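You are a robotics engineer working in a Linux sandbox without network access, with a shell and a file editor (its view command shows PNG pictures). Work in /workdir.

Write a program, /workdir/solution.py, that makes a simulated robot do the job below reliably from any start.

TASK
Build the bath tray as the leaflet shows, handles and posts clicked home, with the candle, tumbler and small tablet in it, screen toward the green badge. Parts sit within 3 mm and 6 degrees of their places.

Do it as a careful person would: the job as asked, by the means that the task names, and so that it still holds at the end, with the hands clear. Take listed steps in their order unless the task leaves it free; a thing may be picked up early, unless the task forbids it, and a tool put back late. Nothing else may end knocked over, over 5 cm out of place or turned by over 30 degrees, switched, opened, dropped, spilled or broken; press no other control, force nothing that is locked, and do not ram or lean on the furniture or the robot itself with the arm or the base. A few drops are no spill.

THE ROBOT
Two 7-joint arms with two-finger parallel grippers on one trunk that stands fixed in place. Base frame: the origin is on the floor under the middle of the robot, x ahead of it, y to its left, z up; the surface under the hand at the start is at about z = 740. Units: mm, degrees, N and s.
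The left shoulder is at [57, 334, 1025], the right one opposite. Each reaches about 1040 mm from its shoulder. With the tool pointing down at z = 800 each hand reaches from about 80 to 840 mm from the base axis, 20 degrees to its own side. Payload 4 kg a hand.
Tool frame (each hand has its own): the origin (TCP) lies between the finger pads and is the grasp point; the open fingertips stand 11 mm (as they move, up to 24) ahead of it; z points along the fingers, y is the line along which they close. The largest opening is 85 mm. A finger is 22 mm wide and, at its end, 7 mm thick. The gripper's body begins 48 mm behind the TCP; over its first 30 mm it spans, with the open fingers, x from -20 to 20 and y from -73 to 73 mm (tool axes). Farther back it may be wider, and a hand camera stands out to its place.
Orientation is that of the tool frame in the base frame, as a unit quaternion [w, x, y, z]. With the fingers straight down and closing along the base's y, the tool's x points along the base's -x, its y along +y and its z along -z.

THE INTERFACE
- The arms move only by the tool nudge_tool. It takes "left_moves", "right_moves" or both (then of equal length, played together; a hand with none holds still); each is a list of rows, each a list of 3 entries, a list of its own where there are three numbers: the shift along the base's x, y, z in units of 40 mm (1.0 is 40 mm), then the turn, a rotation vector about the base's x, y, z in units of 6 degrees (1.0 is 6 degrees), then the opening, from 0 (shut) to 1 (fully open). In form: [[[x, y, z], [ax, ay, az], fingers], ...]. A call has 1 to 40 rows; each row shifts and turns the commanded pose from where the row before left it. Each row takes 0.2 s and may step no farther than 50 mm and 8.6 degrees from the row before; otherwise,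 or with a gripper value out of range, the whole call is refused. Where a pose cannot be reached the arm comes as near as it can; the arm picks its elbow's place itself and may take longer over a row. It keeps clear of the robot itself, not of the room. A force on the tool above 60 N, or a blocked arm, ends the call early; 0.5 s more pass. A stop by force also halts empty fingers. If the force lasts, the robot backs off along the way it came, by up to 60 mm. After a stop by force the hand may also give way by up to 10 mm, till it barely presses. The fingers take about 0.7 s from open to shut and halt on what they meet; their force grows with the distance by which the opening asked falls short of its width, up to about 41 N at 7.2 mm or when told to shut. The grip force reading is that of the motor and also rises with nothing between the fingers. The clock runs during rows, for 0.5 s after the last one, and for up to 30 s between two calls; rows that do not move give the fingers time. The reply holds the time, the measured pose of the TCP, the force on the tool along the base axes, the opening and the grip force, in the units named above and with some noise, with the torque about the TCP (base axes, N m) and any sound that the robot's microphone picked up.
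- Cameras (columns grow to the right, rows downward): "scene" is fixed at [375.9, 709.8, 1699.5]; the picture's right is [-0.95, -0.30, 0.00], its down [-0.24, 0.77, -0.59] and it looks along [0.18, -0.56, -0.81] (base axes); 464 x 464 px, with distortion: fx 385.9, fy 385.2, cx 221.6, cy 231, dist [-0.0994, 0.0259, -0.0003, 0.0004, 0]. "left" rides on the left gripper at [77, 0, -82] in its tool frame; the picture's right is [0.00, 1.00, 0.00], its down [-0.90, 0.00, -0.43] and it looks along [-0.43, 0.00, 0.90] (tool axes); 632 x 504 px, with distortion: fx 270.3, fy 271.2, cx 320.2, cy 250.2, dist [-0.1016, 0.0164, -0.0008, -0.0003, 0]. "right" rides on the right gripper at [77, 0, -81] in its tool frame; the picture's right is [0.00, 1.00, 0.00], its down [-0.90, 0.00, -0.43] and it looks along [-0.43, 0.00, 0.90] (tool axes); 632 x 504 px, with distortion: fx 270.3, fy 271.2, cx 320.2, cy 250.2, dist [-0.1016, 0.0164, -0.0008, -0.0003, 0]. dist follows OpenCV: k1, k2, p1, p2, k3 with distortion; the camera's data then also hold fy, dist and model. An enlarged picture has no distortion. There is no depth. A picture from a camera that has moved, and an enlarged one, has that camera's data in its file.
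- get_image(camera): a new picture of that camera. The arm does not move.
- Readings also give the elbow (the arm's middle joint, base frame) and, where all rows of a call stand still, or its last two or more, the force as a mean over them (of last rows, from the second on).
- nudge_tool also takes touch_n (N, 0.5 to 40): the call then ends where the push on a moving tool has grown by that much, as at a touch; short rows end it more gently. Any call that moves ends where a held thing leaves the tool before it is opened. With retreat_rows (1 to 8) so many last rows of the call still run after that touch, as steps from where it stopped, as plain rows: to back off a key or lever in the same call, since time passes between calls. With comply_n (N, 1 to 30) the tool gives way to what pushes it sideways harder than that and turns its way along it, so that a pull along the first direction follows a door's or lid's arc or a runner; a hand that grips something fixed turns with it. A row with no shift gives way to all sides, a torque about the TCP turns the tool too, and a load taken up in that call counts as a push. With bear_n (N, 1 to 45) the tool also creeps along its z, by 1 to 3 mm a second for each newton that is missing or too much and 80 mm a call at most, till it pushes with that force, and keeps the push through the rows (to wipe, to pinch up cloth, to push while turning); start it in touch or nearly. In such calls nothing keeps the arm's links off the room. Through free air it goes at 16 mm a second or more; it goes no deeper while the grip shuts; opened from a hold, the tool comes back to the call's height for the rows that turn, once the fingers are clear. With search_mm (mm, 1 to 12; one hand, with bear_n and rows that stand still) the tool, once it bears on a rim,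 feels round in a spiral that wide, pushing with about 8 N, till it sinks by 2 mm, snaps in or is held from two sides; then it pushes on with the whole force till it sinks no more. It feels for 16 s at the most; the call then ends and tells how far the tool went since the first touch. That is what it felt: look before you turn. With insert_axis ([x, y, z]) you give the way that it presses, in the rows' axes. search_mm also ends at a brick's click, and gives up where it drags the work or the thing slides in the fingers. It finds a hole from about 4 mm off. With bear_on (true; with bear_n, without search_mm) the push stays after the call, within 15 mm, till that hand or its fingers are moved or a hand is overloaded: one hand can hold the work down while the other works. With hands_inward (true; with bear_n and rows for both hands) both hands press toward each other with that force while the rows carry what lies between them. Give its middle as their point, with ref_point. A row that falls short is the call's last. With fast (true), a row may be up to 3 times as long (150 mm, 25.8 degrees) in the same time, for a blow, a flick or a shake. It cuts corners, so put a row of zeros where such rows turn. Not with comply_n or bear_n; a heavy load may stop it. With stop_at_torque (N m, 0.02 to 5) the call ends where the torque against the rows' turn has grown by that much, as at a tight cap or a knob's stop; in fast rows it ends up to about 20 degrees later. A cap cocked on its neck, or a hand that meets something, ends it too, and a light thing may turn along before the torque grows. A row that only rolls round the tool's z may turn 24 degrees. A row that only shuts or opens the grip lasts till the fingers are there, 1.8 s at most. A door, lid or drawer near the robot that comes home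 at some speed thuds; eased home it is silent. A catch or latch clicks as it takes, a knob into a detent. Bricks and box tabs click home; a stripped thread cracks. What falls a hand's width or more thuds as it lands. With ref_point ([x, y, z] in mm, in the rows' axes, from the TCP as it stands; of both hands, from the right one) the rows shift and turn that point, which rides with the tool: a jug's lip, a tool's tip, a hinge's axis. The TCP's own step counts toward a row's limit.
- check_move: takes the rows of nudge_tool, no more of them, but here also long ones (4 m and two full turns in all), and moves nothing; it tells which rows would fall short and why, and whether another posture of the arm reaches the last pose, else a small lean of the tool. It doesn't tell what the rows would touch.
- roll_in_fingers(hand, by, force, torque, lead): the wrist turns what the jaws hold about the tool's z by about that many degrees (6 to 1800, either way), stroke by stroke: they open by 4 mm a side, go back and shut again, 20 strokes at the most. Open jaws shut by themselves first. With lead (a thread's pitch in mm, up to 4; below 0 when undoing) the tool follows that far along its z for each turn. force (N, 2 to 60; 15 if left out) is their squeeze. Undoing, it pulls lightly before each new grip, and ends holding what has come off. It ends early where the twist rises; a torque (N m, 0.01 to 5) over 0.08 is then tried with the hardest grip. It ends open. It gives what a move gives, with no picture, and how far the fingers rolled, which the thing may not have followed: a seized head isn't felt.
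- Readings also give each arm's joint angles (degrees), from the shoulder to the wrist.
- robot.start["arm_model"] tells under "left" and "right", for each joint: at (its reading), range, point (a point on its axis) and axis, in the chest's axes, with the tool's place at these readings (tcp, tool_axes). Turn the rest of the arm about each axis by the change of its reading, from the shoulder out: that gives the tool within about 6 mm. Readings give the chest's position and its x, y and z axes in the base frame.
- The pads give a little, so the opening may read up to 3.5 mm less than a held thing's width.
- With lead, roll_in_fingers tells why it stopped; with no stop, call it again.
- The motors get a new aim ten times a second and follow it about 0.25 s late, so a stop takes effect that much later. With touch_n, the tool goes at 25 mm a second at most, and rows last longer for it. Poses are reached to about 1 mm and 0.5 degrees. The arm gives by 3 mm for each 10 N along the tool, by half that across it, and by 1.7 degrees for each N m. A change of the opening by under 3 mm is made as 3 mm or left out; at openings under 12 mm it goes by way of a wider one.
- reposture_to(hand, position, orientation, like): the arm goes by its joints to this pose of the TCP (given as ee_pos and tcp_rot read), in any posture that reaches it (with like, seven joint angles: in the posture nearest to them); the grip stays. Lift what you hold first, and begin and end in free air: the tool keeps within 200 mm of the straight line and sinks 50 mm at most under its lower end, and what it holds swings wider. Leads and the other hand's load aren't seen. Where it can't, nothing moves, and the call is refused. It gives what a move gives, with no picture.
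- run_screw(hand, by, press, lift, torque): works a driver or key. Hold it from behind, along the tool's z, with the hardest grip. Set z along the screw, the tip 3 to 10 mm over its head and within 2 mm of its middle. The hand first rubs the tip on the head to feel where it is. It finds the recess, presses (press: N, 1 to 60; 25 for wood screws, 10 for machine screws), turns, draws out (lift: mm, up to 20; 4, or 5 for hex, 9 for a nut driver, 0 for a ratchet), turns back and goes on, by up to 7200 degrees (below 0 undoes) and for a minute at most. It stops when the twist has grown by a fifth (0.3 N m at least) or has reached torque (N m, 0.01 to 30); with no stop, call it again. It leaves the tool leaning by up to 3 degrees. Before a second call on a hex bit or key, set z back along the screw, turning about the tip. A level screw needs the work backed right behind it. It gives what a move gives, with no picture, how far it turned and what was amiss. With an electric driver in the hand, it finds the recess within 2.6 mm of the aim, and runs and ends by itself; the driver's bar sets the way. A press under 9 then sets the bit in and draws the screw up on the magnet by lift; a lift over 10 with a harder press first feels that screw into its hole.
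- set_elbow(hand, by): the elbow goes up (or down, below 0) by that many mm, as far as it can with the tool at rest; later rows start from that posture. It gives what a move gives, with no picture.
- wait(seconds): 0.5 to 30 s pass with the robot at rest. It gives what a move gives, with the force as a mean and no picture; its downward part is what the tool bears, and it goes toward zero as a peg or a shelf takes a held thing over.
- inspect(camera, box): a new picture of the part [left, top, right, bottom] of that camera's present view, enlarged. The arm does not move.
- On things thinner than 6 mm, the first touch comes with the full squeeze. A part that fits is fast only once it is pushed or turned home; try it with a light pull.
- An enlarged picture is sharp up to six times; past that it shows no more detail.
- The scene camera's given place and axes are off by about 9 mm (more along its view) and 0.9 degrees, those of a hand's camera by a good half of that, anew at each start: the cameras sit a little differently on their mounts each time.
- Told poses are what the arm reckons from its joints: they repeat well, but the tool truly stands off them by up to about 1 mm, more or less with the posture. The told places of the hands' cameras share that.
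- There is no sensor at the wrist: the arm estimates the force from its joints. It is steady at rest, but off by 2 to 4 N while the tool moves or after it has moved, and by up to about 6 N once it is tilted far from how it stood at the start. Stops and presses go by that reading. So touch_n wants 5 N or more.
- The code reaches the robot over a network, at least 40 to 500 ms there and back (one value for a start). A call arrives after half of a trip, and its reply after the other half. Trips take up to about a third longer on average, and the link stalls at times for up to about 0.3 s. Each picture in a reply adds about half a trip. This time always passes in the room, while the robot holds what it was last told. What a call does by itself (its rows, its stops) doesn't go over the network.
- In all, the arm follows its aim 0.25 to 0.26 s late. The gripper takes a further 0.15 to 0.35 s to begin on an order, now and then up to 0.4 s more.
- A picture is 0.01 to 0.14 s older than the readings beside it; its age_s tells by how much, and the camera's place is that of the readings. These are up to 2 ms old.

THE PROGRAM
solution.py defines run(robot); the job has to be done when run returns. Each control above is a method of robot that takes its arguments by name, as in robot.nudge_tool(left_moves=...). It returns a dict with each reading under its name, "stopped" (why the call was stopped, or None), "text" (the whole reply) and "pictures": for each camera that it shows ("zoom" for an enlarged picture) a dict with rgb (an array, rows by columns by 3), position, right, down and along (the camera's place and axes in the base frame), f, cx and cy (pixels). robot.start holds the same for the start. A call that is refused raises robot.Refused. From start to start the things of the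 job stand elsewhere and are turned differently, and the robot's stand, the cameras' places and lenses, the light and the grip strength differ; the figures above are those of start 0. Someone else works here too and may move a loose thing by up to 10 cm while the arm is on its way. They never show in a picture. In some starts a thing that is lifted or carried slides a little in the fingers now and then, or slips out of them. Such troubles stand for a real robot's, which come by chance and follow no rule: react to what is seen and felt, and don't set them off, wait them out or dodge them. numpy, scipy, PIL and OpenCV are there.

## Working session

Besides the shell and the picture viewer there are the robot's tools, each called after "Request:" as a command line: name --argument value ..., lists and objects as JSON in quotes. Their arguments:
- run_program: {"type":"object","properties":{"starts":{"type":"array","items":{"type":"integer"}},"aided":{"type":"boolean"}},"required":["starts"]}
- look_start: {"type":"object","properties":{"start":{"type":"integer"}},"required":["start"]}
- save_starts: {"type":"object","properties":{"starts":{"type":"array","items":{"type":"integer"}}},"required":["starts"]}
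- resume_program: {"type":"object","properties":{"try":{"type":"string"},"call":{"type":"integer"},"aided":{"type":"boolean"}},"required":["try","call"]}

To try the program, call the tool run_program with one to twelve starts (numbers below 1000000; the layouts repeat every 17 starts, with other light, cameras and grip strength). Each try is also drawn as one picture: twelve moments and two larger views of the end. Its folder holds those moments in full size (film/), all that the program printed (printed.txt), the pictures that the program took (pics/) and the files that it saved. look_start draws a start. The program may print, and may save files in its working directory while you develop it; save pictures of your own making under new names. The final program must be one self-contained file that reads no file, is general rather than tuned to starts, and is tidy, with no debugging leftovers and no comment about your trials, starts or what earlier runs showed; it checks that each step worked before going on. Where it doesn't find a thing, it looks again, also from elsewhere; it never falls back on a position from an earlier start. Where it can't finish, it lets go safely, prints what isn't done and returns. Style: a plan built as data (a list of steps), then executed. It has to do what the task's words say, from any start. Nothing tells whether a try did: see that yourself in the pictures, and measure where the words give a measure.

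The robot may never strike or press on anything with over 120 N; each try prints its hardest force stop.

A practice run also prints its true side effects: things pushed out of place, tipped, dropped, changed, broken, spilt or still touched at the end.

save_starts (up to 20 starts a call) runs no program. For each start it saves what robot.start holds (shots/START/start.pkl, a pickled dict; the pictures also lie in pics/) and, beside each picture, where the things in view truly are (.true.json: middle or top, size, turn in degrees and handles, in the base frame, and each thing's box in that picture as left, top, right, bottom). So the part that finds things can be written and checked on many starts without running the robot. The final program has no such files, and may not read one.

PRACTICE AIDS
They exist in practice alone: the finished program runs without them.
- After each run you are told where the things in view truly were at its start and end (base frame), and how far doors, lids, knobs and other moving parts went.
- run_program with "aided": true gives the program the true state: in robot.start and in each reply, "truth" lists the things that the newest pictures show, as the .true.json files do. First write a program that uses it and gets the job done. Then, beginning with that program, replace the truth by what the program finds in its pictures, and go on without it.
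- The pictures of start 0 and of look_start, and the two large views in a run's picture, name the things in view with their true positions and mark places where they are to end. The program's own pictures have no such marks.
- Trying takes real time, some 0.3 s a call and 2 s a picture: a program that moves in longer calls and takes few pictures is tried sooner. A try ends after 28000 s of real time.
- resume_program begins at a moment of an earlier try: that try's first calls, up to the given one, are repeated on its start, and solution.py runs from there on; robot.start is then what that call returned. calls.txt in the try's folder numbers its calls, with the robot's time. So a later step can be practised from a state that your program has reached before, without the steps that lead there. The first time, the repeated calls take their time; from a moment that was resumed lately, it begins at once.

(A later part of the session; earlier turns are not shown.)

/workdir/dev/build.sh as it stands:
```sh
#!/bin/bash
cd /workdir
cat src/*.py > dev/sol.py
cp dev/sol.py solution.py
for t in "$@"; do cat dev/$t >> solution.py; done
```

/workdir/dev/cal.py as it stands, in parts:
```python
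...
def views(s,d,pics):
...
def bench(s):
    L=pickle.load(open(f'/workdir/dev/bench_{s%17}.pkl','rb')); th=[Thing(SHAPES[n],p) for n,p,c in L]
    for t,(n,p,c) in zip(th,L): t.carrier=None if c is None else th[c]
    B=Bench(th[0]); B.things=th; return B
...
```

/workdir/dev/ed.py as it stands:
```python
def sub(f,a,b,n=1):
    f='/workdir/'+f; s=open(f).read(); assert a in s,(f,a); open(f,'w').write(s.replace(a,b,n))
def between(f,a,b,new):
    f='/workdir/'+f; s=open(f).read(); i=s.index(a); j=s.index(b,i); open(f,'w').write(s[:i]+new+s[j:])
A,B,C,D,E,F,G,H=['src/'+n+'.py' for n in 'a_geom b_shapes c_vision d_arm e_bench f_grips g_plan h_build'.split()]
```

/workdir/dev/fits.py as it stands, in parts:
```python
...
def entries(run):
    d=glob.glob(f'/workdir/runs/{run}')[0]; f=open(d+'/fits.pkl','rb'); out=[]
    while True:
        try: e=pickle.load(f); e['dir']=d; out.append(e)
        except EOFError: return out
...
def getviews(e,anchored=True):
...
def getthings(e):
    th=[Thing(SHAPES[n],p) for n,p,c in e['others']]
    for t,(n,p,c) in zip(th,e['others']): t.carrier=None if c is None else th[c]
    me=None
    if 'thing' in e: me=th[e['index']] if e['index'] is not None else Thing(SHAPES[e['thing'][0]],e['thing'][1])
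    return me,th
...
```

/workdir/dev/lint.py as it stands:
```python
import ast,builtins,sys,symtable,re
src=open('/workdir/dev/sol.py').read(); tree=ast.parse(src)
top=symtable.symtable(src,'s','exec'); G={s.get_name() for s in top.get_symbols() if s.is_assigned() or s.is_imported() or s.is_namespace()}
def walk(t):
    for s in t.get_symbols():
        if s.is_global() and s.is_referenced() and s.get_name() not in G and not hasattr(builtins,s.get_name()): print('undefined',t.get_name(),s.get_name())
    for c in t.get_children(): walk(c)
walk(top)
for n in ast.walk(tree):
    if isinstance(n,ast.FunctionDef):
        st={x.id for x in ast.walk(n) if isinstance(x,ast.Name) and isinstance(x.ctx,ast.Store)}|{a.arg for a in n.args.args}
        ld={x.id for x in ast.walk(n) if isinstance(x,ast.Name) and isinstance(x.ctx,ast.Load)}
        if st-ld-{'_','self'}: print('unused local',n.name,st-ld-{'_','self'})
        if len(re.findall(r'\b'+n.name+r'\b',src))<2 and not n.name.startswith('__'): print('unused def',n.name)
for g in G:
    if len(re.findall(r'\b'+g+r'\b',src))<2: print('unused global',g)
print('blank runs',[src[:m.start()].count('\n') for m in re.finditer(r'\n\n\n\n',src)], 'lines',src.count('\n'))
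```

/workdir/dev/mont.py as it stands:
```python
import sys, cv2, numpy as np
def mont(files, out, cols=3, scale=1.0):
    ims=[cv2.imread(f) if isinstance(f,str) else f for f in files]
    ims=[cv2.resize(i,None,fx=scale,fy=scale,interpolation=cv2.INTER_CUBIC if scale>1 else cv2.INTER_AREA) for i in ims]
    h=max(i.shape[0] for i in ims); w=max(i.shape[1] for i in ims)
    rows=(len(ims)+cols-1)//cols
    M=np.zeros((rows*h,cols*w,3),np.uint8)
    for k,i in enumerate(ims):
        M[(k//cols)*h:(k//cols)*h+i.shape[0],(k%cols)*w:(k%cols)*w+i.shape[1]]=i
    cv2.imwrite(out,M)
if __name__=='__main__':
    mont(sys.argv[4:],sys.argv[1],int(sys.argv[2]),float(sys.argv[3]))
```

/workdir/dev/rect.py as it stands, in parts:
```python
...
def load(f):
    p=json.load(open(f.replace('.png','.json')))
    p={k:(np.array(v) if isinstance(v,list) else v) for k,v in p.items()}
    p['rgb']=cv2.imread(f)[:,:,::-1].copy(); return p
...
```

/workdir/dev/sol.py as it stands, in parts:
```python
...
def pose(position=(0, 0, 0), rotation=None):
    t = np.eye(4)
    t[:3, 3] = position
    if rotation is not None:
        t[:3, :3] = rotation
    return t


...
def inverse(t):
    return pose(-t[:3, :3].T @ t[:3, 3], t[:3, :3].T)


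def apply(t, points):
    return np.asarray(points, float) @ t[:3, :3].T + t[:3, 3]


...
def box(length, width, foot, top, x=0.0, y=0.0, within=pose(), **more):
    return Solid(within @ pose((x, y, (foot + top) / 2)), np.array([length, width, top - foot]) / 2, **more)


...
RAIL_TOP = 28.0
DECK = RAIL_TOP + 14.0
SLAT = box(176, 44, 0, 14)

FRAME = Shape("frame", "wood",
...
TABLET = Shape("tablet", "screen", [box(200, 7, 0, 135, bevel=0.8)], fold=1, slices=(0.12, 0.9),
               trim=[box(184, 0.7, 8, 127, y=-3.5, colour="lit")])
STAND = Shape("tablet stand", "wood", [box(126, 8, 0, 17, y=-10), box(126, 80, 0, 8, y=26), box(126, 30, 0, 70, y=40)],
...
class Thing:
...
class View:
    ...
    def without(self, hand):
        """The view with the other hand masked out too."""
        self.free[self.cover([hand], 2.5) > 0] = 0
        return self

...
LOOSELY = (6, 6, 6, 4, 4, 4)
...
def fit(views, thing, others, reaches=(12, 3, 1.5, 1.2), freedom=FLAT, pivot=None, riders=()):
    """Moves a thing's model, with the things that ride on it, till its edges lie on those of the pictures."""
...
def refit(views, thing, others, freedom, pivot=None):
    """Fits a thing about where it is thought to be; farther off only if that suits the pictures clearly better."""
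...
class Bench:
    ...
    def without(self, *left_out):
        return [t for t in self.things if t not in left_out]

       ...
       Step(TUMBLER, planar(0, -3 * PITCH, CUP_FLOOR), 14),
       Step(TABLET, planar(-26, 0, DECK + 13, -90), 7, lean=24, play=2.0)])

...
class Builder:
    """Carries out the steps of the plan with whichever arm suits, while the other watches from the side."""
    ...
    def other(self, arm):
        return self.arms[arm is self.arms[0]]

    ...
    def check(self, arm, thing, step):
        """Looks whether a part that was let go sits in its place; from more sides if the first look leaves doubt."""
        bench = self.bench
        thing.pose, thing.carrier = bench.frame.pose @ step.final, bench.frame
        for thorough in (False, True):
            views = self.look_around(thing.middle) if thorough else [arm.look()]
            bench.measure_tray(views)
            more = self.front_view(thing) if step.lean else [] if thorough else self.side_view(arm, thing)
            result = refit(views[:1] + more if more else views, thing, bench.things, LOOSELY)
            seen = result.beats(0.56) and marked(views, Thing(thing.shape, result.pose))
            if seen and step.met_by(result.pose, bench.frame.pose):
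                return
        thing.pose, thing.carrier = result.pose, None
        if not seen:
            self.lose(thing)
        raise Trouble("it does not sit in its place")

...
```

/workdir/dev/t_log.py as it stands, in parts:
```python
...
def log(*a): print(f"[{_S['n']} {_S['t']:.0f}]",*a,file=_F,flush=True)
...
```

```bash
cd /workdir/dev && cat > t45.py <<'EOF'
from fits import *
runs=[os.path.basename(d) for d in sorted(glob.glob('/workdir/runs/02[023]_*')) if os.path.exists(d+'/fits.pkl')]
for run in runs:
    for e in entries(run):
        if e['who']!='check' or e['thing'][0]!='tablet': continue
        vs=getviews(e); me,th=getthings(e); out=[]
        def rel(p): return apply(inverse(th[0].pose)@p,TABLET.middle)
        for V in (vs,vs[-1:]):
          for s in (-8,0,8):
            f=fit(V,Thing(TABLET,me.pose@pose(X*s)),[t for t in th if t is not me],(3,1.5,1.2),np.multiply(LOOSELY,0.3))
            out.append(f'{f.support:.2f}/{f.weakest:.2f} {rel(f.pose)[1]:4.1f}'+(f' x{rel(f.pose)[0]:4.1f}' if s==0 else ''))
          out.append('#')
        print(run[-3:],' | '.join(out),flush=True)
EOF
python t45.py
```

```text
233 0.67/0.48  8.2 | 0.77/0.75  0.7 x 1.4 | 0.64/0.44 -7.0 | # | 0.70/0.53  8.0 | 0.88/0.80  0.3 x 2.3 | 0.68/0.52 -7.5 | #
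234 0.60/0.47  8.7 | 0.75/0.69  1.2 x 2.3 | 0.59/0.42 -6.5 | # | 0.62/0.46  9.4 | 0.80/0.60  1.2 x 2.7 | 0.60/0.44 -6.8 | #
235 0.62/0.36  7.4 | 0.78/0.75 -0.2 x 2.3 | 0.64/0.42 -7.9 | # | 0.64/0.49  8.1 | 0.84/0.64  0.6 x 3.1 | 0.65/0.47 -7.8 | #
236 0.59/0.37  6.5 | 0.75/0.64 -1.0 x 1.9 | 0.61/0.45 -8.6 | # | 0.53/0.37  7.2 | 0.74/0.59 -0.3 x 2.9 | 0.57/0.50 -8.6 | #
237 0.63/0.45  8.1 | 0.77/0.70  0.5 x 2.1 | 0.67/0.48 -7.7 | # | 0.74/0.51  8.2 | 0.93/0.90  0.6 x 2.8 | 0.73/0.49 -6.9 | #
248 0.66/0.55  6.7 | 0.80/0.71 -0.9 x 2.2 | 0.66/0.54 -8.6 | # | 0.71/0.55  6.8 | 0.89/0.82 -0.9 x 2.8 | 0.70/0.49 -8.5 | #
277 0.77/0.74  9.5 | 0.61/0.41  1.7 x 2.4 | 0.48/0.10 -10.0 | # | 0.83/0.73  9.9 | 0.66/0.50  2.2 x 3.3 | 0.48/0.08 -7.3 | #
277 0.81/0.77  9.6 | 0.72/0.51  2.0 x 3.1 | 0.49/0.09 -8.0 | # | 0.84/0.74 10.1 | 0.67/0.52  2.3 x 3.2 | 0.48/0.06 -7.2 | #
277 0.64/0.47  8.9 | 0.76/0.71  1.2 x 1.0 | 0.61/0.44 -6.5 | # | 0.73/0.50  8.8 | 0.91/0.84  1.1 x 2.2 | 0.72/0.51 -6.6 | #
281 0.15/0.15  7.4 | 0.14/0.14  0.2 x 1.9 | 0.18/0.17 -7.2 | # | 0.13/0.11  8.1 | 0.13/0.11  0.0 x 0.5 | 0.11/0.10 -8.1 | #
281 0.16/0.13  7.5 | 0.18/0.15 -0.3 x 0.1 | 0.15/0.10 -8.0 | # | 0.15/0.14  7.5 | 0.14/0.13 -0.2 x 0.5 | 0.13/0.12 -7.9 | #
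284 0.70/0.59  6.9 | 0.56/0.48 -0.7 x 1.0 | 0.50/0.16 -8.2 | # | 0.87/0.83  6.1 | 0.71/0.53 -1.6 x 1.9 | 0.55/0.11 -8.8 | #
284 0.79/0.65  6.3 | 0.66/0.47 -1.4 x 1.9 | 0.49/0.12 -8.1 | # | 0.90/0.88  6.2 | 0.71/0.48 -1.5 x 1.9 | 0.55/0.11 -8.8 | #
300 0.68/0.49  9.7 | 0.81/0.74  1.9 x 1.3 | 0.67/0.50 -6.0 | # | 0.72/0.53  9.7 | 0.91/0.87  2.0 x 2.2 | 0.68/0.52 -5.9 | #
301 0.70/0.48  6.9 | 0.82/0.75 -0.8 x 1.9 | 0.65/0.45 -8.4 | # | 0.68/0.51  6.7 | 0.89/0.82 -1.1 x 2.6 | 0.71/0.53 -8.7 | #
302 0.65/0.49  6.9 | 0.80/0.73 -0.7 x 1.8 | 0.64/0.45 -8.3 | # | 0.66/0.50  7.0 | 0.85/0.74  0.0 x 2.3 | 0.68/0.52 -8.1 | #
303 0.67/0.48  9.1 | 0.84/0.74  1.4 x 1.7 | 0.70/0.47 -6.3 | # | 0.71/0.52  9.2 | 0.89/0.83  1.5 x 2.3 | 0.72/0.52 -6.2 | #
304 0.65/0.46  7.9 | 0.78/0.76  0.1 x 1.5 | 0.66/0.49 -7.5 | # | 0.70/0.54  8.3 | 0.87/0.82  0.6 x 2.5 | 0.71/0.55 -7.2 | #
305 0.69/0.51  7.8 | 0.84/0.76  0.1 x 2.5 | 0.74/0.54 -7.6 | # | 0.72/0.52  8.1 | 0.92/0.90  0.4 x 3.0 | 0.73/0.51 -7.2 | #
```

```bash
cd /workdir/dev && grep -c BEZEL ../src/*.py | grep -v ":0"; cat > e9.py <<'EOF'
from ed import *
if 'BEZEL' not in open('/workdir/'+B).read():
    sub(B,'''DECK = RAIL_TOP + 14.0
''','''DECK = RAIL_TOP + 14.0
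BEZEL = 8.0         # around the tablet's screen
''')
    sub(B,'''trim=[box(184, 0.7, 8, 127, y=-3.5, colour="lit")])''','''trim=[box(200 - 2 * BEZEL, 0.7, BEZEL, 135 - BEZEL, y=-3.5, colour="lit")])''')
    sub(H,'''            result = refit(views[:1] + more if more else views, thing, bench.things, LOOSELY)
''','''            result = max((refit(views[:1] + more if more else views, Thing(thing.shape, thing.pose @ pose(X * by)),
                                bench.without(thing), LOOSELY) for by in shifts), key=lambda other: other.support)
''')
    sub(H,'''        for thorough in (False, True):
''','''        shifts = (0, -BEZEL, BEZEL) if thing.shape is TABLET else (0,)      # a screen's edge may pass for the outline
        for thorough in (False, True):
''')
    sub(G,'lean=24, play=2.0','lean=24, play=1.8')
EOF
python e9.py; cat > t_tab.py <<'EOF'


# ---- dev: first tablet placement 3.5 mm off
_ed=Builder.ease_down; _once=[]
def _tease(s,arm,goal):
    if arm.load.shape is TABLET and not _once:
        _once.append(1); goal=goal@pose(X*3.5); log('DEVBIAS tablet')
    return _ed(s,arm,goal)
Builder.ease_down=_tease
EOF
cd ..; dev/build.sh t_log.py t_tab.py; python dev/lint.py; awk 'length>120' dev/sol.py; sed -n '/def check/,/def press/p' dev/sol.py; python -c "import ast;ast.parse(open('solution.py').read())"
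```

```text
unused local glide {'x', 'y'}
unused def run
unused global run
blank runs [] lines 2118
    def checked(test, tool, *more):
        key = (test, tool.round(2).tobytes(), *more[:1])
        if key not in known:
            known[key] = test(tool, *more)
        return known[key]

    def spares_it(grip, width):
        return own.distance(apply(grip, hand_points(round(width + 4))[0]), 5).min() > 1.2

    def lacks(tool, width):
        points, room = hand_points(round(width))
        return max(0.0, (TABLE + room + 0.1 - apply(tool, points)[:, 2]).max())

    for cost, arm, site, tip, deepest, end in sorted(choices, key=lambda choice: choice[0]):
        for bite in site.bites:
            grip = deepest @ pose(Z * (bite - site.bites[0]))
            lift = checked(lacks, end @ grip, site.width)
            move = Move(arm, thing, site, tip, grip, 0, shifted(end, Z * lift), cost + lift / 4)
            entry, grasp = move.grasp()
            if lift > fall or checked(lacks, grasp, site.width) or not checked(spares_it, grip, site.width):
                continue
            move.gap = checked(widest_gap, entry, site.width, obstacles)
            if move.gap and checked(widest_gap, move.goal @ grip, site.width, obstacles):
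                stations = entry @ pose(-Z * 50), entry, shifted(move.goal, Z * 35) @ grip, move.goal @ grip
                if all(checked(arm.chain.posture, arm.chain.within_reach(t)) is not None for t in stations):
                    yield move
                break


def best_move(*args, **more):
    return next(moves(*args, **more), None)


def free_spots(bench, thing, near):
    """Places on the table with room for a thing, those on its way to a point first."""
    spots = np.array([(x, y, TABLE + 10) for x, y in product(*(np.arange(*span, 30.0) for span in bench.area))
                      if cv2.pointPolygonTest(bench.outline, (x, y), True) > 0.7 * thing.shape.radius])
    room = bodies_of(bench.without(thing)).distance(spots, 150) - np.ptp(thing.shape.corners[:, 0]) / 2
    cost = norm(spots - near) + 0.5 * norm(spots - thing.middle) - 2 * room.clip(0, 60)
    chosen = []
    for spot in spots[room > 15][np.argsort(cost[room > 15])]:
        if all(norm(spot - other) > 70 for other in chosen):
            chosen.append(spot)
    return chosen


def hands_clear(first, second):
    """Whether either of two hands can come and go, open, while the other holds the thing."""
    for still, moving in ((first, second), (second, first)):
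        hand = Bodies([(still.grip, hand_solids(still.site.width) + WRIST)])
        points = hand_points(round(min(moving.site.width + 2 * GAPS[1], 85)))[0]
        if any(hand.distance(apply(moving.grip, points - Z * back), 12).min() < 9 for back in (0, 15, 35)):
            return False
    return True


def best_handover(arms, bench, thing, goal, shunned=()):
    """Two moves: one hand holds a thing out, turned, and the other takes it on to the goal."""
    others, placed = bench.without(thing), Thing(thing.shape, goal)
    obstacles, pairs = bodies_of(others), []
    for giver, taker in (arms, arms[::-1]):
        for first, second in product(islice(moves([giver], thing, thing.pose, others, shunned=shunned), 140),
                                     islice(moves([taker], placed, goal, others), 80)):
            spread = angle(first.grip[:3, 2], second.grip[:3, 2])
            if 50 < spread < 140:
                pairs.append((first.cost / 2 + second.cost + (spread / 64) ** 2, first, second))
    spots = [spot for spot in free_spots(bench, thing, MEETING) if abs(spot[1]) < 180] + [MEETING]

    def at_ease(halt, *both):
        if not all(hand_fits(halt @ m.grip, min(m.site.width + 20, 85), obstacles, 20) for m in both):
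            return False
        postures = (m.arm.chain.posture(halt @ m.grip) for m in both)
        return all(joints is not None and abs(joints[6]) < 155 for joints in postures)

    found = []
    for cost, first, second in sorted(pairs, key=lambda pair: pair[0]):
        if not hands_clear(first, second):
            continue
        a, b = first.grip[:3, 2], second.grip[:3, 2]
        up, left = -unit(a + b), unit(b - a) * first.arm.sign
        rest = thing.shape.resting(np.array([np.cross(left, up), left, up]))
        halts = np.array([planar(*spot[:2], height, yaw) @ rest
                          for spot, height, yaw in product(spots, range(50, 200, 25), range(-45, 46, 15))])
        costs = sum(strain(m.arm.chain, halts @ m.grip @ pose(-Z * back))
                    for m in (first, second) for back in (0, STANDOFF))
        costs = costs / 2 + halts[:, 2, 3] / 50
        for k in np.argsort(costs)[:min(np.isfinite(costs).sum(), 30)]:
            if obstacles.distance(apply(halts[k], thing.shape.points)).min() > 25 and at_ease(halts[k], first, second):
                legs = [replace(first, goal=halts[k]), replace(second, thing=thing, gap=GAPS[1])]
                found.append((cost + costs[k], legs))
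                break
        if len(found) > 30:
            break
    return min(found, key=lambda entry: entry[0])[1] if found else None


def nearest_rest(thing):
    """The rotation that lays a thing level on the side that is now lowest."""
    up = np.eye(3)[np.abs(thing.pose[2, :3]).argmax()]
    return Rotation.align_vectors([Z], [up * np.sign(up @ thing.pose[2, :3])])[0].as_matrix()


def best_relay(arms, bench, thing, goal, shunned=()):
    """A move that sets a thing on the table: upright where a new grip takes it to the goal, or else as it lies,
    where the other hand gets at it, or else just into the open."""
    others, spots = bench.without(thing), free_spots(bench, thing, MEETING)[:12]
    ways_on = ((UPRIGHT, lambda arm, placed: best_move(arms, placed, goal, others)),
               (nearest_rest(thing), lambda arm, placed: best_move(set(arms) - {arm}, placed, placed.pose, others)),
               (nearest_rest(thing), lambda arm, placed: best_move([arm], placed, placed.pose, others)))
    for rest, way_on in ways_on:
        found = []
        for rank, spot in enumerate(spot for spot in spots if rest is UPRIGHT or norm(spot - thing.middle) > 50):
            for yaw in range(0, 360, 45) if rest is not UPRIGHT or thing.shape.fold else [0]:
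                halt = planar(*spot[:2], 0, yaw) @ thing.shape.resting(rest)
                first = best_move(arms, thing, halt, others, fall=LONGEST_FALL, shunned=shunned)
                second = first and way_on(first.arm, Thing(thing.shape, halt))
                if second:
                    found.append((first.cost + second.cost + rank / 4, [first]))
            if len(found) > 6 or (rank > 3 and not found):
                break
        if found:
            return min(found, key=lambda entry: entry[0])[1]
    return None


def best_push(arms, bench, thing):
    """An arm and two tool poses between which its shut fingers slide a thing nearer, or into the open."""
    everything, others, points = bodies_of(bench.things), bodies_of(bench.without(thing)), thing.points
    ways = [side * unit(axis * (1, 1, 0)) for axis in thing.pose[:3, :3].T if abs(axis[2]) < 0.5 for side in (-1, 1)]
    choices = []
    for way, length in product(ways, (30, 50, 75)):
        room = [others.distance(points + way * length * share + Z * 2, 25).min() for share in (0.25, 0.5, 0.75, 1)]
        margin = [cv2.pointPolygonTest(bench.outline, (thing.middle + way * by)[:2], True) for by in (0, length)]
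        if min(room) < 0 or margin[1] < min(margin[0], 0):
            continue
        behind = np.r_[(thing.middle + way * ((points - thing.middle) @ way).min())[:2], points[:, 2].min()]
        for arm, camera, tilt, off in product(arms, range(0, 360, 90), (0, 15, 25, 35, 45), (12, 18, 26, 34)):
            lean = turn(np.cross(unit((behind - arm.chain.shoulder) * (1, 1, 0)), Z) * tilt)
            tips = pose(behind - way * off + Z * (4 + tilt / 7), lean)
            start = tips @ tool_down(0, 0, fingertip(0), heading(way) + camera)
            end = shifted(start, way * (length + 8))
            cost = (strain(arm.chain, start) + strain(arm.chain, end) + norm(thing.middle + way * length - MEETING) / 15
                    - room[-1] / 3 - min(off - tilt / 2.5, 18) / 6)
            choices.append((cost, arm, start, end))
    for cost, arm, start, end in sorted(choices, key=lambda choice: choice[0]):
        if np.isfinite(cost) and hand_fits(start, 0, everything) and hand_fits(end, 0, others):
            return arm, start, end
    raise Trouble("no grip suits it as it lies")


def way_to(arm, goal, things):
    """Tool poses that lead up, across and down to the goal, as low as is safe; None if the joints do not allow it.

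    A long way keeps above all places to which someone may have moved a tall thing.
    """
    placed = [(t.pose, t.shape.solids) for t in things]
    obstacles = Bodies(placed)
    points = hand_points(round(max(arm.opening, arm.width)))[0][::2]
    if arm.load:
        points = np.vstack([points, apply(arm.hold, arm.load.shape.points)])

    def room(tool, bodies=obstacles):
        at = apply(tool, points)
        return min(bodies.distance(at, 30).min(), at[:, 2].min() - TABLE)

    start, chain = arm.aim, arm.chain
    least = min(room(start) - 1, room(goal) - 1, 10)
    if norm((goal - start)[:3, 3]) < 50 and norm(turn_between(start, goal)) < 25:
        path = glide(start, goal, step=20)
        if all(room(t) > least for t in path) and chain.follow(arm.joints, path) is not None:
            return path
    feared = Bodies(placed + [(pose(t.middle * (1, 1, 0)), [rod(240, TABLE, t.points[:, 2].max() - 14)])
                              for t in things if t.shape in (TUMBLER, POST, CANDLE) and not t.fitted])
    for righted, laps, level in product((False, True), (0, -1, 1), np.arange(min(start[2, 3], goal[2, 3]), 1130, 20)):
        up, over = (chain.aloft(t, level, righted) for t in (start, goal))
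        rise, sink = glide(start, up), glide(over, goal)
        across = [chain.within_reach(t) for t in glide(up, over, laps, step=34)]
        if all(room(t, feared) > 24 for t in [up] + across) and not (righted and min(map(room, rise + sink)) < least):
            if chain.follow(arm.joints, rise + across + sink) is not None:
                return rise + across + sink
    return None


# ---------------------------------------------------------------- the plan


@dataclass(eq=False)
class Step:
    """A part and its place on the tray: x runs away from the badge and y along the frame, to the left of it."""
    shape: Shape
    place: np.ndarray
    sink: float              # how far it goes down over its pegs or into its seat
    clicks: bool = False
    lean: float = 0.0        # how far it leans back at the end
    play: float = 2.5        # how far it may be seen to sit off its place

    @property
    def final(self):
        return self.place @ pose(rotation=turn(-X * self.lean))

    def met_by(self, actual, tray):
        """Whether a part's pose is that of its place."""
        wanted = tray @ self.final
        off = apply(actual, self.shape.middle) - apply(wanted, self.shape.middle)
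        if self.shape.fold:
            askew = min(norm(turn_between(actual, t)) for t in alike(self.shape, wanted))
        else:
            askew = angle(actual[:3, 2], wanted[:3, 2])
        return norm(off[:2]) < self.play and abs(off[2] - self.clicks) < 3 and askew < 5 + self.clicks

    def __str__(self):
        y = self.place[1, 3]
        return f"{self.shape.name} ({'middle' if y == 0 else 'left' if y > 0 else 'right'})"


CUP_FLOOR = DECK + 13
PLAN = (
    [Step(SOCKET_SLAT, planar(0, k * PITCH, RAIL_TOP), 11) for k in (1, -1)]
    + [Step(PLAIN_SLAT, planar(0, k * PITCH, RAIL_TOP), 11) for k in (-2, 0, 2)]
    + [Step(PEG_SLAT, planar(0, k * PITCH, RAIL_TOP), 11) for k in (3, -3)]
    + [Step(HANDLE, planar(0, y, RAIL_TOP), 11, clicks=True) for y in (-262, 262)]
    + [Step(POST, planar(25, k * PITCH, DECK + 1), 15, clicks=True) for k in (1, -1)]
    + [Step(LEDGE, planar(-25, 0, DECK, 90), 9),
       Step(BAR, planar(25, 0, DECK + 85, 90), 10),
       Step(HOLDER, planar(0, -3 * PITCH, DECK), 9),
       Step(DISH, planar(0, 3 * PITCH, DECK), 9),
       Step(CANDLE, planar(0, 3 * PITCH, CUP_FLOOR), 13),
       Step(TUMBLER, planar(0, -3 * PITCH, CUP_FLOOR), 14),
       Step(TABLET, planar(-26, 0, DECK + 13, -90), 7, lean=24, play=1.8)])


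# ---------------------------------------------------------------- doing it

HIGH = 1040.0
SURVEY = ((540, 500, 90), (600, 500, 0), (540, 500, -90), (540, 150, -90), (600, 150, 0), (540, 150, 90))
IN_FINGERS = (2.5, 1, 7, 1.5, 4, 1.5)     # how far a held thing may slide and turn: y from pad to pad, z downward
ATTEMPTS = 8
HARDEST_PRESS = 47.0


class Builder:
    """Carries out the steps of the plan with whichever arm suits, while the other watches from the side."""

    def __init__(self, robot):
        self.arms = [Arm(robot, side) for side in ("left", "right")]
        self.troubles = (Trouble, robot.Refused)
        self.bench = None
        self.lost = []         # things that are no longer where they were last seen
        self.clicked = []      # steps whose part was heard to click home

    def other(self, arm):
        return self.arms[arm is self.arms[0]]

    def part_at(self, step):
        """The thing that sits at a step's place, if any."""
        for thing in self.bench.things if self.bench else []:
            if thing.shape is step.shape and step.met_by(thing.pose, self.bench.frame.pose):
                thing.carrier = self.bench.frame
                return thing
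        return None

    def undone(self):
        return [step for step in PLAN if not self.part_at(step) or (step.clicks and step not in self.clicked)]

    # moving

    def park(self, arm):
        for tilt in (30, 24, 18):
            aside = pose((480, arm.chain.midline + arm.sign * 470, HIGH), turn(X * (180 - arm.sign * tilt)))
            joints = arm.chain.posture(aside)
            if joints is not None and joints[5] < 100:
                break
        if norm((arm.aim - aside)[:3, 3]) > 30 or norm(turn_between(arm.aim, aside)) > 10:
            self.travel(arm, aside, alone=False)
            arm.raise_elbow()

    def travel(self, arm, goal, opening=None, alone=True):
        """Takes a hand through free air to a pose."""
        if alone:
            self.park(self.other(arm))
        things = self.bench.without(*(a.load for a in self.arms)) if self.bench else []
        path = way_to(arm, goal, things)
        if path is None:
            up, over = (arm.chain.aloft(t, HIGH + 40, arm.chain.posture(arm.chain.aloft(t, HIGH + 40)) is None)
                        for t in (arm.aim, goal))
            self.slide(arm, up)
            arm.reposture(over)
            path = way_to(arm, goal, things)
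        if path is None:
            raise Trouble("the arm finds no way there")
        if self.go(arm, path, opening, rest=1):
            raise Trouble("the arm was stopped on its way")
< truncated lines 297-420 >
...       for arm in self.arms for roll in range(0, 360, 15)]
        arm, tool = easiest(choices, 85, self.bench.things, 25)
        self.travel(arm, tool, 85)
        view = arm.look()
        return [view] if self.bench.anchor(view) else []

    def lose(self, *things):
        for thing in things:
            self.lost.append(thing)
            self.bench.forget(thing)

    def take_stock(self, views, area):
        """Checks the known things against the views, and looks in them for missing ones that rest as usual."""
        self.bench.measure_tray(views)
        self.lose(*self.bench.gone(views))
        for item in KIT:
            if item.shape is not POST:
                self.bench.find(views, item, area)

    def examine(self, thing):
        """Takes a closer look at what may be a missing part: whether it is one, and which way up it lies."""
        views = self.look_around(thing.middle, thing.points)
        result = leaning_fit(views, thing, self.bench.things)
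        if result.beats(0.58):
            thing.pose = self.bench.way_up(views, replace(thing, pose=result.pose))
            self.bench.things.append(thing)

    def search(self, shape, *last_seen):
        """Looks for the missing things of a shape: about where they were last seen, then all over the table."""
        bench, item = self.bench, next(item for item in KIT if item.shape is shape)
        spots = [np.array([x, bench.frame.middle[1] + y, TABLE]) for y in (450, 150, -150, -450) for x in (400, 700)]
        for thing in last_seen:
            spots = sorted(spots + [thing.middle], key=lambda spot: norm(spot - thing.middle))
        for spot in spots:
            if bench.missing(item) <= 0:
                return
            views, known = self.look_around(spot), bench.things[:]
            area = np.clip(spot[:2, None] + (-240, 240), bench.area[:, :1], bench.area[:, 1:])
            self.take_stock(views, area)
            usual = [t for t in bench.without(*known) if t.shape is shape and not t.carrier]
            if shape in SITES and bench.missing(item) + len(usual):
                bench.things = bench.without(*usual)
                for thing in bench.tumbled(views, shape, area, [*usual, *last_seen])[:3]:
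                    if bench.missing(item):
                        self.examine(thing)

    def review(self):
        """Looks the whole tray over: where it stands, and whether all that was fitted is still on it."""
        views = [view for y in (170, -170) for view in self.look_around(apply(self.bench.frame.pose, Y * y))]
        if not self.bench.find_tray(views):
            raise Trouble("the tray is not to be seen")
        self.lose(*self.bench.gone(views))

    def confirm(self, arm, thing):
        """Looks whether a thing and those around it still are where they were seen, and brings its pose up to date."""
        views, bench = [arm.look()], self.bench
        for seen in [thing.carrier, thing] if thing.carrier else [thing]:
            if seen.carrier:
                views.append(arm.look(seen.points))
            freedom = (3, 3, 0.5, 0.5, 0.5, 3) if seen.carrier else (10, 10, 1, 0.5, 0.5, 6)
            result = refit(views, seen, bench.things, freedom)
            shift = (apply(result.pose, seen.shape.middle) - seen.middle) * (1, 1, 0)
            unseated = seen.carrier and norm(shift) > 5
            if unseated or not result.beats(0.48) or not marked(views, Thing(seen.shape, result.pose)):
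                self.lose(seen)
                break
            bench.move(seen, shifted(spun(seen, turn_between(seen.pose, result.pose)[2]), shift))
        self.lose(*(t for t in bench.gone(views[:1]) if not t.fitted))
        if self.lost:
            raise Trouble("things are no longer where they were")

    def measure_load(self, arm, views):
        """Finds how the load lies in the fingers. Returns False if the views should show it but do not."""
        thing = arm.load
        pivot = arm.tool @ pose(Z * 12, turn(Y * heading(-arm.tool[2, [2, 0]])))
        freedom = (0.2,) + IN_FINGERS[1:] if thing.shape is TABLET else IN_FINGERS     # both cameras see it end on
        result = refit(views, thing, self.bench.things, freedom, pivot)
        if result.support > 0.3 and result.count > 25:
            thing.pose, arm.hold = result.pose, inverse(arm.tool) @ result.pose
        return result.support > 0.3 or result.count <= 25

    # handling

    def parts_for(self, step):
        """The loose parts that would do for a step: first those that lie on the tray, then that from its side."""
        def on_tray(part):
            return (np.abs(apply(tray, part.points)[:, :2]) < FRAME.corners.max(0)[:2]).all(1).any()

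        def side(part):      # one that has to be turned up changes hands
            return apply(tray, part.middle)[1] * (1 if part.pose[2, 2] > 0.7 else -1)

        for _ in range(2):
            if not self.bench.loose(step.shape):
                self.search(step.shape)
        tray = inverse(self.bench.frame.pose)
        parts = sorted(self.bench.loose(step.shape), key=side)
        if not parts:
            raise DeadEnd(f"{step}: it is nowhere to be seen")
        rank = sum(s.shape is step.shape and s.place[1, 3] < step.place[1, 3] for s in self.undone())
        parts.insert(0, parts.pop(min(rank, len(parts) - 1)))
        return sorted(parts, key=on_tray, reverse=True)

    def choose(self, step, parts, shunned):
        """The next moves for a step, if there are any, and whether they end at the step's place."""
        bench = self.bench
        goal, top = bench.frame.pose @ step.place, 2 * step.shape.middle
        leeway = apply(bench.frame.pose @ step.final, top) - apply(goal, top)
        for part in parts:
            move = best_move(self.arms, part, goal, bench.without(part), leeway=leeway, shunned=shunned)
            legs = [move] if move else best_handover(self.arms, bench, part, goal, shunned)
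            if legs:
                return legs, True
            legs = best_relay(self.arms, bench, part, goal, shunned)
            if legs:
                return legs, False
        return [], False

    def push(self, thing):
        """Slides a thing that cannot be gripped where it lies."""
        arm, start, end = best_push(self.arms, self.bench, thing)
        self.travel(arm, arm.chain.within_reach(shifted(start, Z * 50)), 0)
        self.confirm(arm, thing)
        if not self.slide(arm, start, 5, touch_n=10):
            self.slide(arm, end, 5, touch_n=12)
        self.slide(arm, arm.chain.within_reach(shifted(arm.aim, Z * 50 + 0.1 * (start - end)[:3, 3])), 12)
        self.bench.move(thing, shifted(thing.pose, (end - start)[:3, 3]))
        self.lose(thing)

    def grip(self, move):
        """Comes in straight and shuts the fingers on a thing. Returns what went wrong, or None."""
        arm, thing, site = move.arm, move.thing, move.site
        entry, grasp = move.grasp()
        self.slide(arm, arm.chain.within_reach(entry @ pose(-Z * 36)))
        if self.slide(arm, entry, 5, touch_n=10):
            self.slide(arm, arm.aim @ pose(-Z * 40))
            return "the fingers met something on their way to it"
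        if norm((grasp - entry)[:3, 3]) > 5:
            self.slide(arm, grasp, 5, opening=site.width + 10)
        self.go(arm, [grasp], site.width - site.squeeze, rest=4)
        if not max(site.width - 4.5, arm.opening + 1.0) < arm.width < site.width + 2.5:
            self.let_go(arm, site.width + 2 * move.gap)
            return "the fingers did not close on it"
        arm.load, arm.hold, thing.carrier = thing, inverse(arm.tool) @ thing.pose @ move.tip, None
        arm.hold = shifted(arm.hold, -Y * apply(arm.hold, site.point)[1])
        return None

    def pick(self, move):
        arm, thing = move.arm, move.thing
        self.travel(arm, arm.chain.within_reach(move.grasp()[0] @ pose(-Z * 50)), move.site.width + 2 * move.gap)
        self.confirm(arm, thing)
        arm.origin = replace(thing, pose=thing.pose @ move.tip)
        fault = self.grip(move)
        if fault:
            self.lose(thing.carrier or thing)
            raise Trouble(fault)
        self.slide(arm, arm.chain.within_reach(shifted(arm.aim, Z * 24)), 8)

    def hand_over(self, first, second):
        """Holds the load out and lets the other hand take it."""
        giver, taker = first.arm, second.arm
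        self.travel(giver, first.goal @ inverse(giver.hold))
        self.measure_load(giver, [giver.look()])
        try:
            self.travel(taker, second.grasp()[0] @ pose(-Z * STANDOFF), second.site.width + 2 * second.gap, alone=False)
            self.slide(taker, second.grasp()[0] @ pose(-Z * 55), rest=1)
            self.go(giver, [])
            seen = self.measure_load(giver, [giver.look().without(taker.hand), taker.look().without(giver.hand)])
            fault = self.grip(second) if seen else "it cannot be made out in the fingers"
            if fault:
                raise Trouble(fault)
            taker.origin = None
            self.let_go(giver, first.site.width + 2 * second.gap)
        finally:
            free = giver if taker.load else taker
            self.slide(free, free.chain.within_reach(free.aim @ pose(-Z * 60)))
            self.park(free)

    def let_go(self, arm, opening=None):
        """Opens the fingers as far as there is room and draws the hand back."""
        if opening is None:
            obstacles = bodies_of(self.bench.without(arm.load))
            gap = widest_gap(shifted(arm.tool, Z * 1.5), arm.width + 1, obstacles, GAPS[1:])
            opening = arm.width + 2 + 2 * (gap or GAPS[-1])
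        arm.load = None
        self.go(arm, [], opening, rest=2)
        self.go(arm, glide(arm.aim, arm.aim @ pose(-Z * 20), step=10)
                + [arm.chain.within_reach(arm.aim @ pose(-Z * 50))], rest=1)

    def lean_back(self, arm, lean):
        """Lets the load sink back between the loosened fingers till it leans that far, on its rest."""
        thing, arm.load = arm.load, None
        top, axes = 2 * thing.shape.middle, thing.pose[:3, :3]
        self.go(arm, [], 22, rest=2)
        self.go(arm, [shifted(arm.aim, axes @ (turn(-X * by) @ top - top) * 0.92)
                      for by in np.linspace(0, lean + 90 - angle(axes[:, 1], Z), 14)])
        self.let_go(arm, 50)

    def set_down(self, arm, goal):
        """Lowers the load to a pose, or till it touches, and lets it go."""
        thing = arm.load
        self.travel(arm, shifted(goal, Z * 30) @ inverse(arm.hold))
        self.measure_load(arm, [arm.look()])
        end = goal @ inverse(arm.hold)
        self.slide(arm, shifted(end, Z * 18), 10)
        if self.slide(arm, shifted(end, -Z * 1.5), 2, touch_n=8):
            self.go(arm, [shifted(arm.aim, Z * 0.5)])
        if thing.shape is TABLET:
            self.lean_back(arm, STAND_LEAN)
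            thing.pose = planar(*goal[:3, 3], heading(goal[:3, 0])) @ pose(rotation=turn(-X * STAND_LEAN))
        else:
            self.let_go(arm)
            thing.pose = goal

    def put_back(self, arm):
        """Frees a hand: sets its load where it took it from, or else on a free spot."""
        thing, origin = arm.load, arm.origin
        if origin and np.isfinite(strain(arm.chain, origin.pose @ inverse(arm.hold))):
            self.set_down(arm, origin.pose)
            thing.carrier = origin.carrier
            return
        rest, spots = thing.shape.resting(nearest_rest(thing)), free_spots(self.bench, thing, thing.middle)
        choices = [(rank / 4, arm, planar(*spot[:2], 0, yaw) @ rest @ inverse(arm.hold))
                   for rank, spot in enumerate(spots) for yaw in range(0, 360, 30)]
        self.set_down(arm, easiest(choices, arm.width + 10, self.bench.without(thing))[1] @ arm.hold)

    def insert(self, move, step):
        """Lines the load up with its place, by sight, and lowers it till it is seated."""
        arm, thing, bench = move.arm, move.thing, self.bench
        place = inverse(bench.frame.pose) @ move.goal

        def above(height):
            return shifted(bench.frame.pose @ place, Z * height) @ inverse(arm.hold)

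        def measure():
            views = [arm.look()]
            if not bench.measure_tray(views):
                self.lost.append(bench.frame)
                raise Trouble("the tray is no longer where it was")
            if not self.measure_load(arm, views + self.side_view(arm, thing)):
                raise Trouble("it cannot be made out in the fingers")

        def lower():
            self.slide(arm, shifted(arm.aim, Z * (above(-3) - arm.aim)[2, 3]), 1.5, touch_n=10)

        def seated():
            return (thing.pose - bench.frame.pose @ place)[2, 3] < 3.5

        self.travel(arm, above(step.sink + 22))
        measure()
        for retry in range(3):
            self.slide(arm, above(step.sink + 9), 10, rest=1)
            measure()
            self.ease_down(arm, above(step.sink + 1.5) @ arm.hold)
            lower()
            if retry and not seated():      # feel round for the seat under a light push
                self.go(arm, [shifted(arm.aim, side * (1.5 + retry / 2) - Z * 2.5) for side in [0, *circle(12), X, 0]])
                lower()
            measure()
            if seated():
                break
        else:
            self.slide(arm, above(step.sink + 22), 10)
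            raise Trouble("it does not go into its seat")
        self.go(arm, [shifted(arm.aim, Z * ((arm.tool - arm.aim)[2, 3] + 0.3))])
        if step.lean:
            self.go(arm, [shifted(arm.aim, -2.5 * thing.pose[:3, 1])])      # to the front of the groove
            self.lean_back(arm, step.lean)
        else:
            self.let_go(arm)

    def check(self, arm, thing, step):
        """Looks whether a part that was let go sits in its place; from more sides if the first look leaves doubt."""
        bench = self.bench
        thing.pose, thing.carrier = bench.frame.pose @ step.final, bench.frame
        shifts = (0, -BEZEL, BEZEL) if thing.shape is TABLET else (0,)      # a screen's edge may pass for the outline
        for thorough in (False, True):
            views = self.look_around(thing.middle) if thorough else [arm.look()]
            bench.measure_tray(views)
            more = self.front_view(thing) if step.lean else [] if thorough else self.side_view(arm, thing)
            result = max((refit(views[:1] + more if more else views, Thing(thing.shape, thing.pose @ pose(X * by)),
                                bench.without(thing), LOOSELY) for by in shifts), key=lambda other: other.support)
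            seen = result.beats(0.56) and marked(views, Thing(thing.shape, result.pose))
            if seen and step.met_by(result.pose, bench.frame.pose):
                return
        thing.pose, thing.carrier = result.pose, None
        if not seen:
            self.lose(thing)
        raise Trouble("it does not sit in its place")

    def press(self, step):
```

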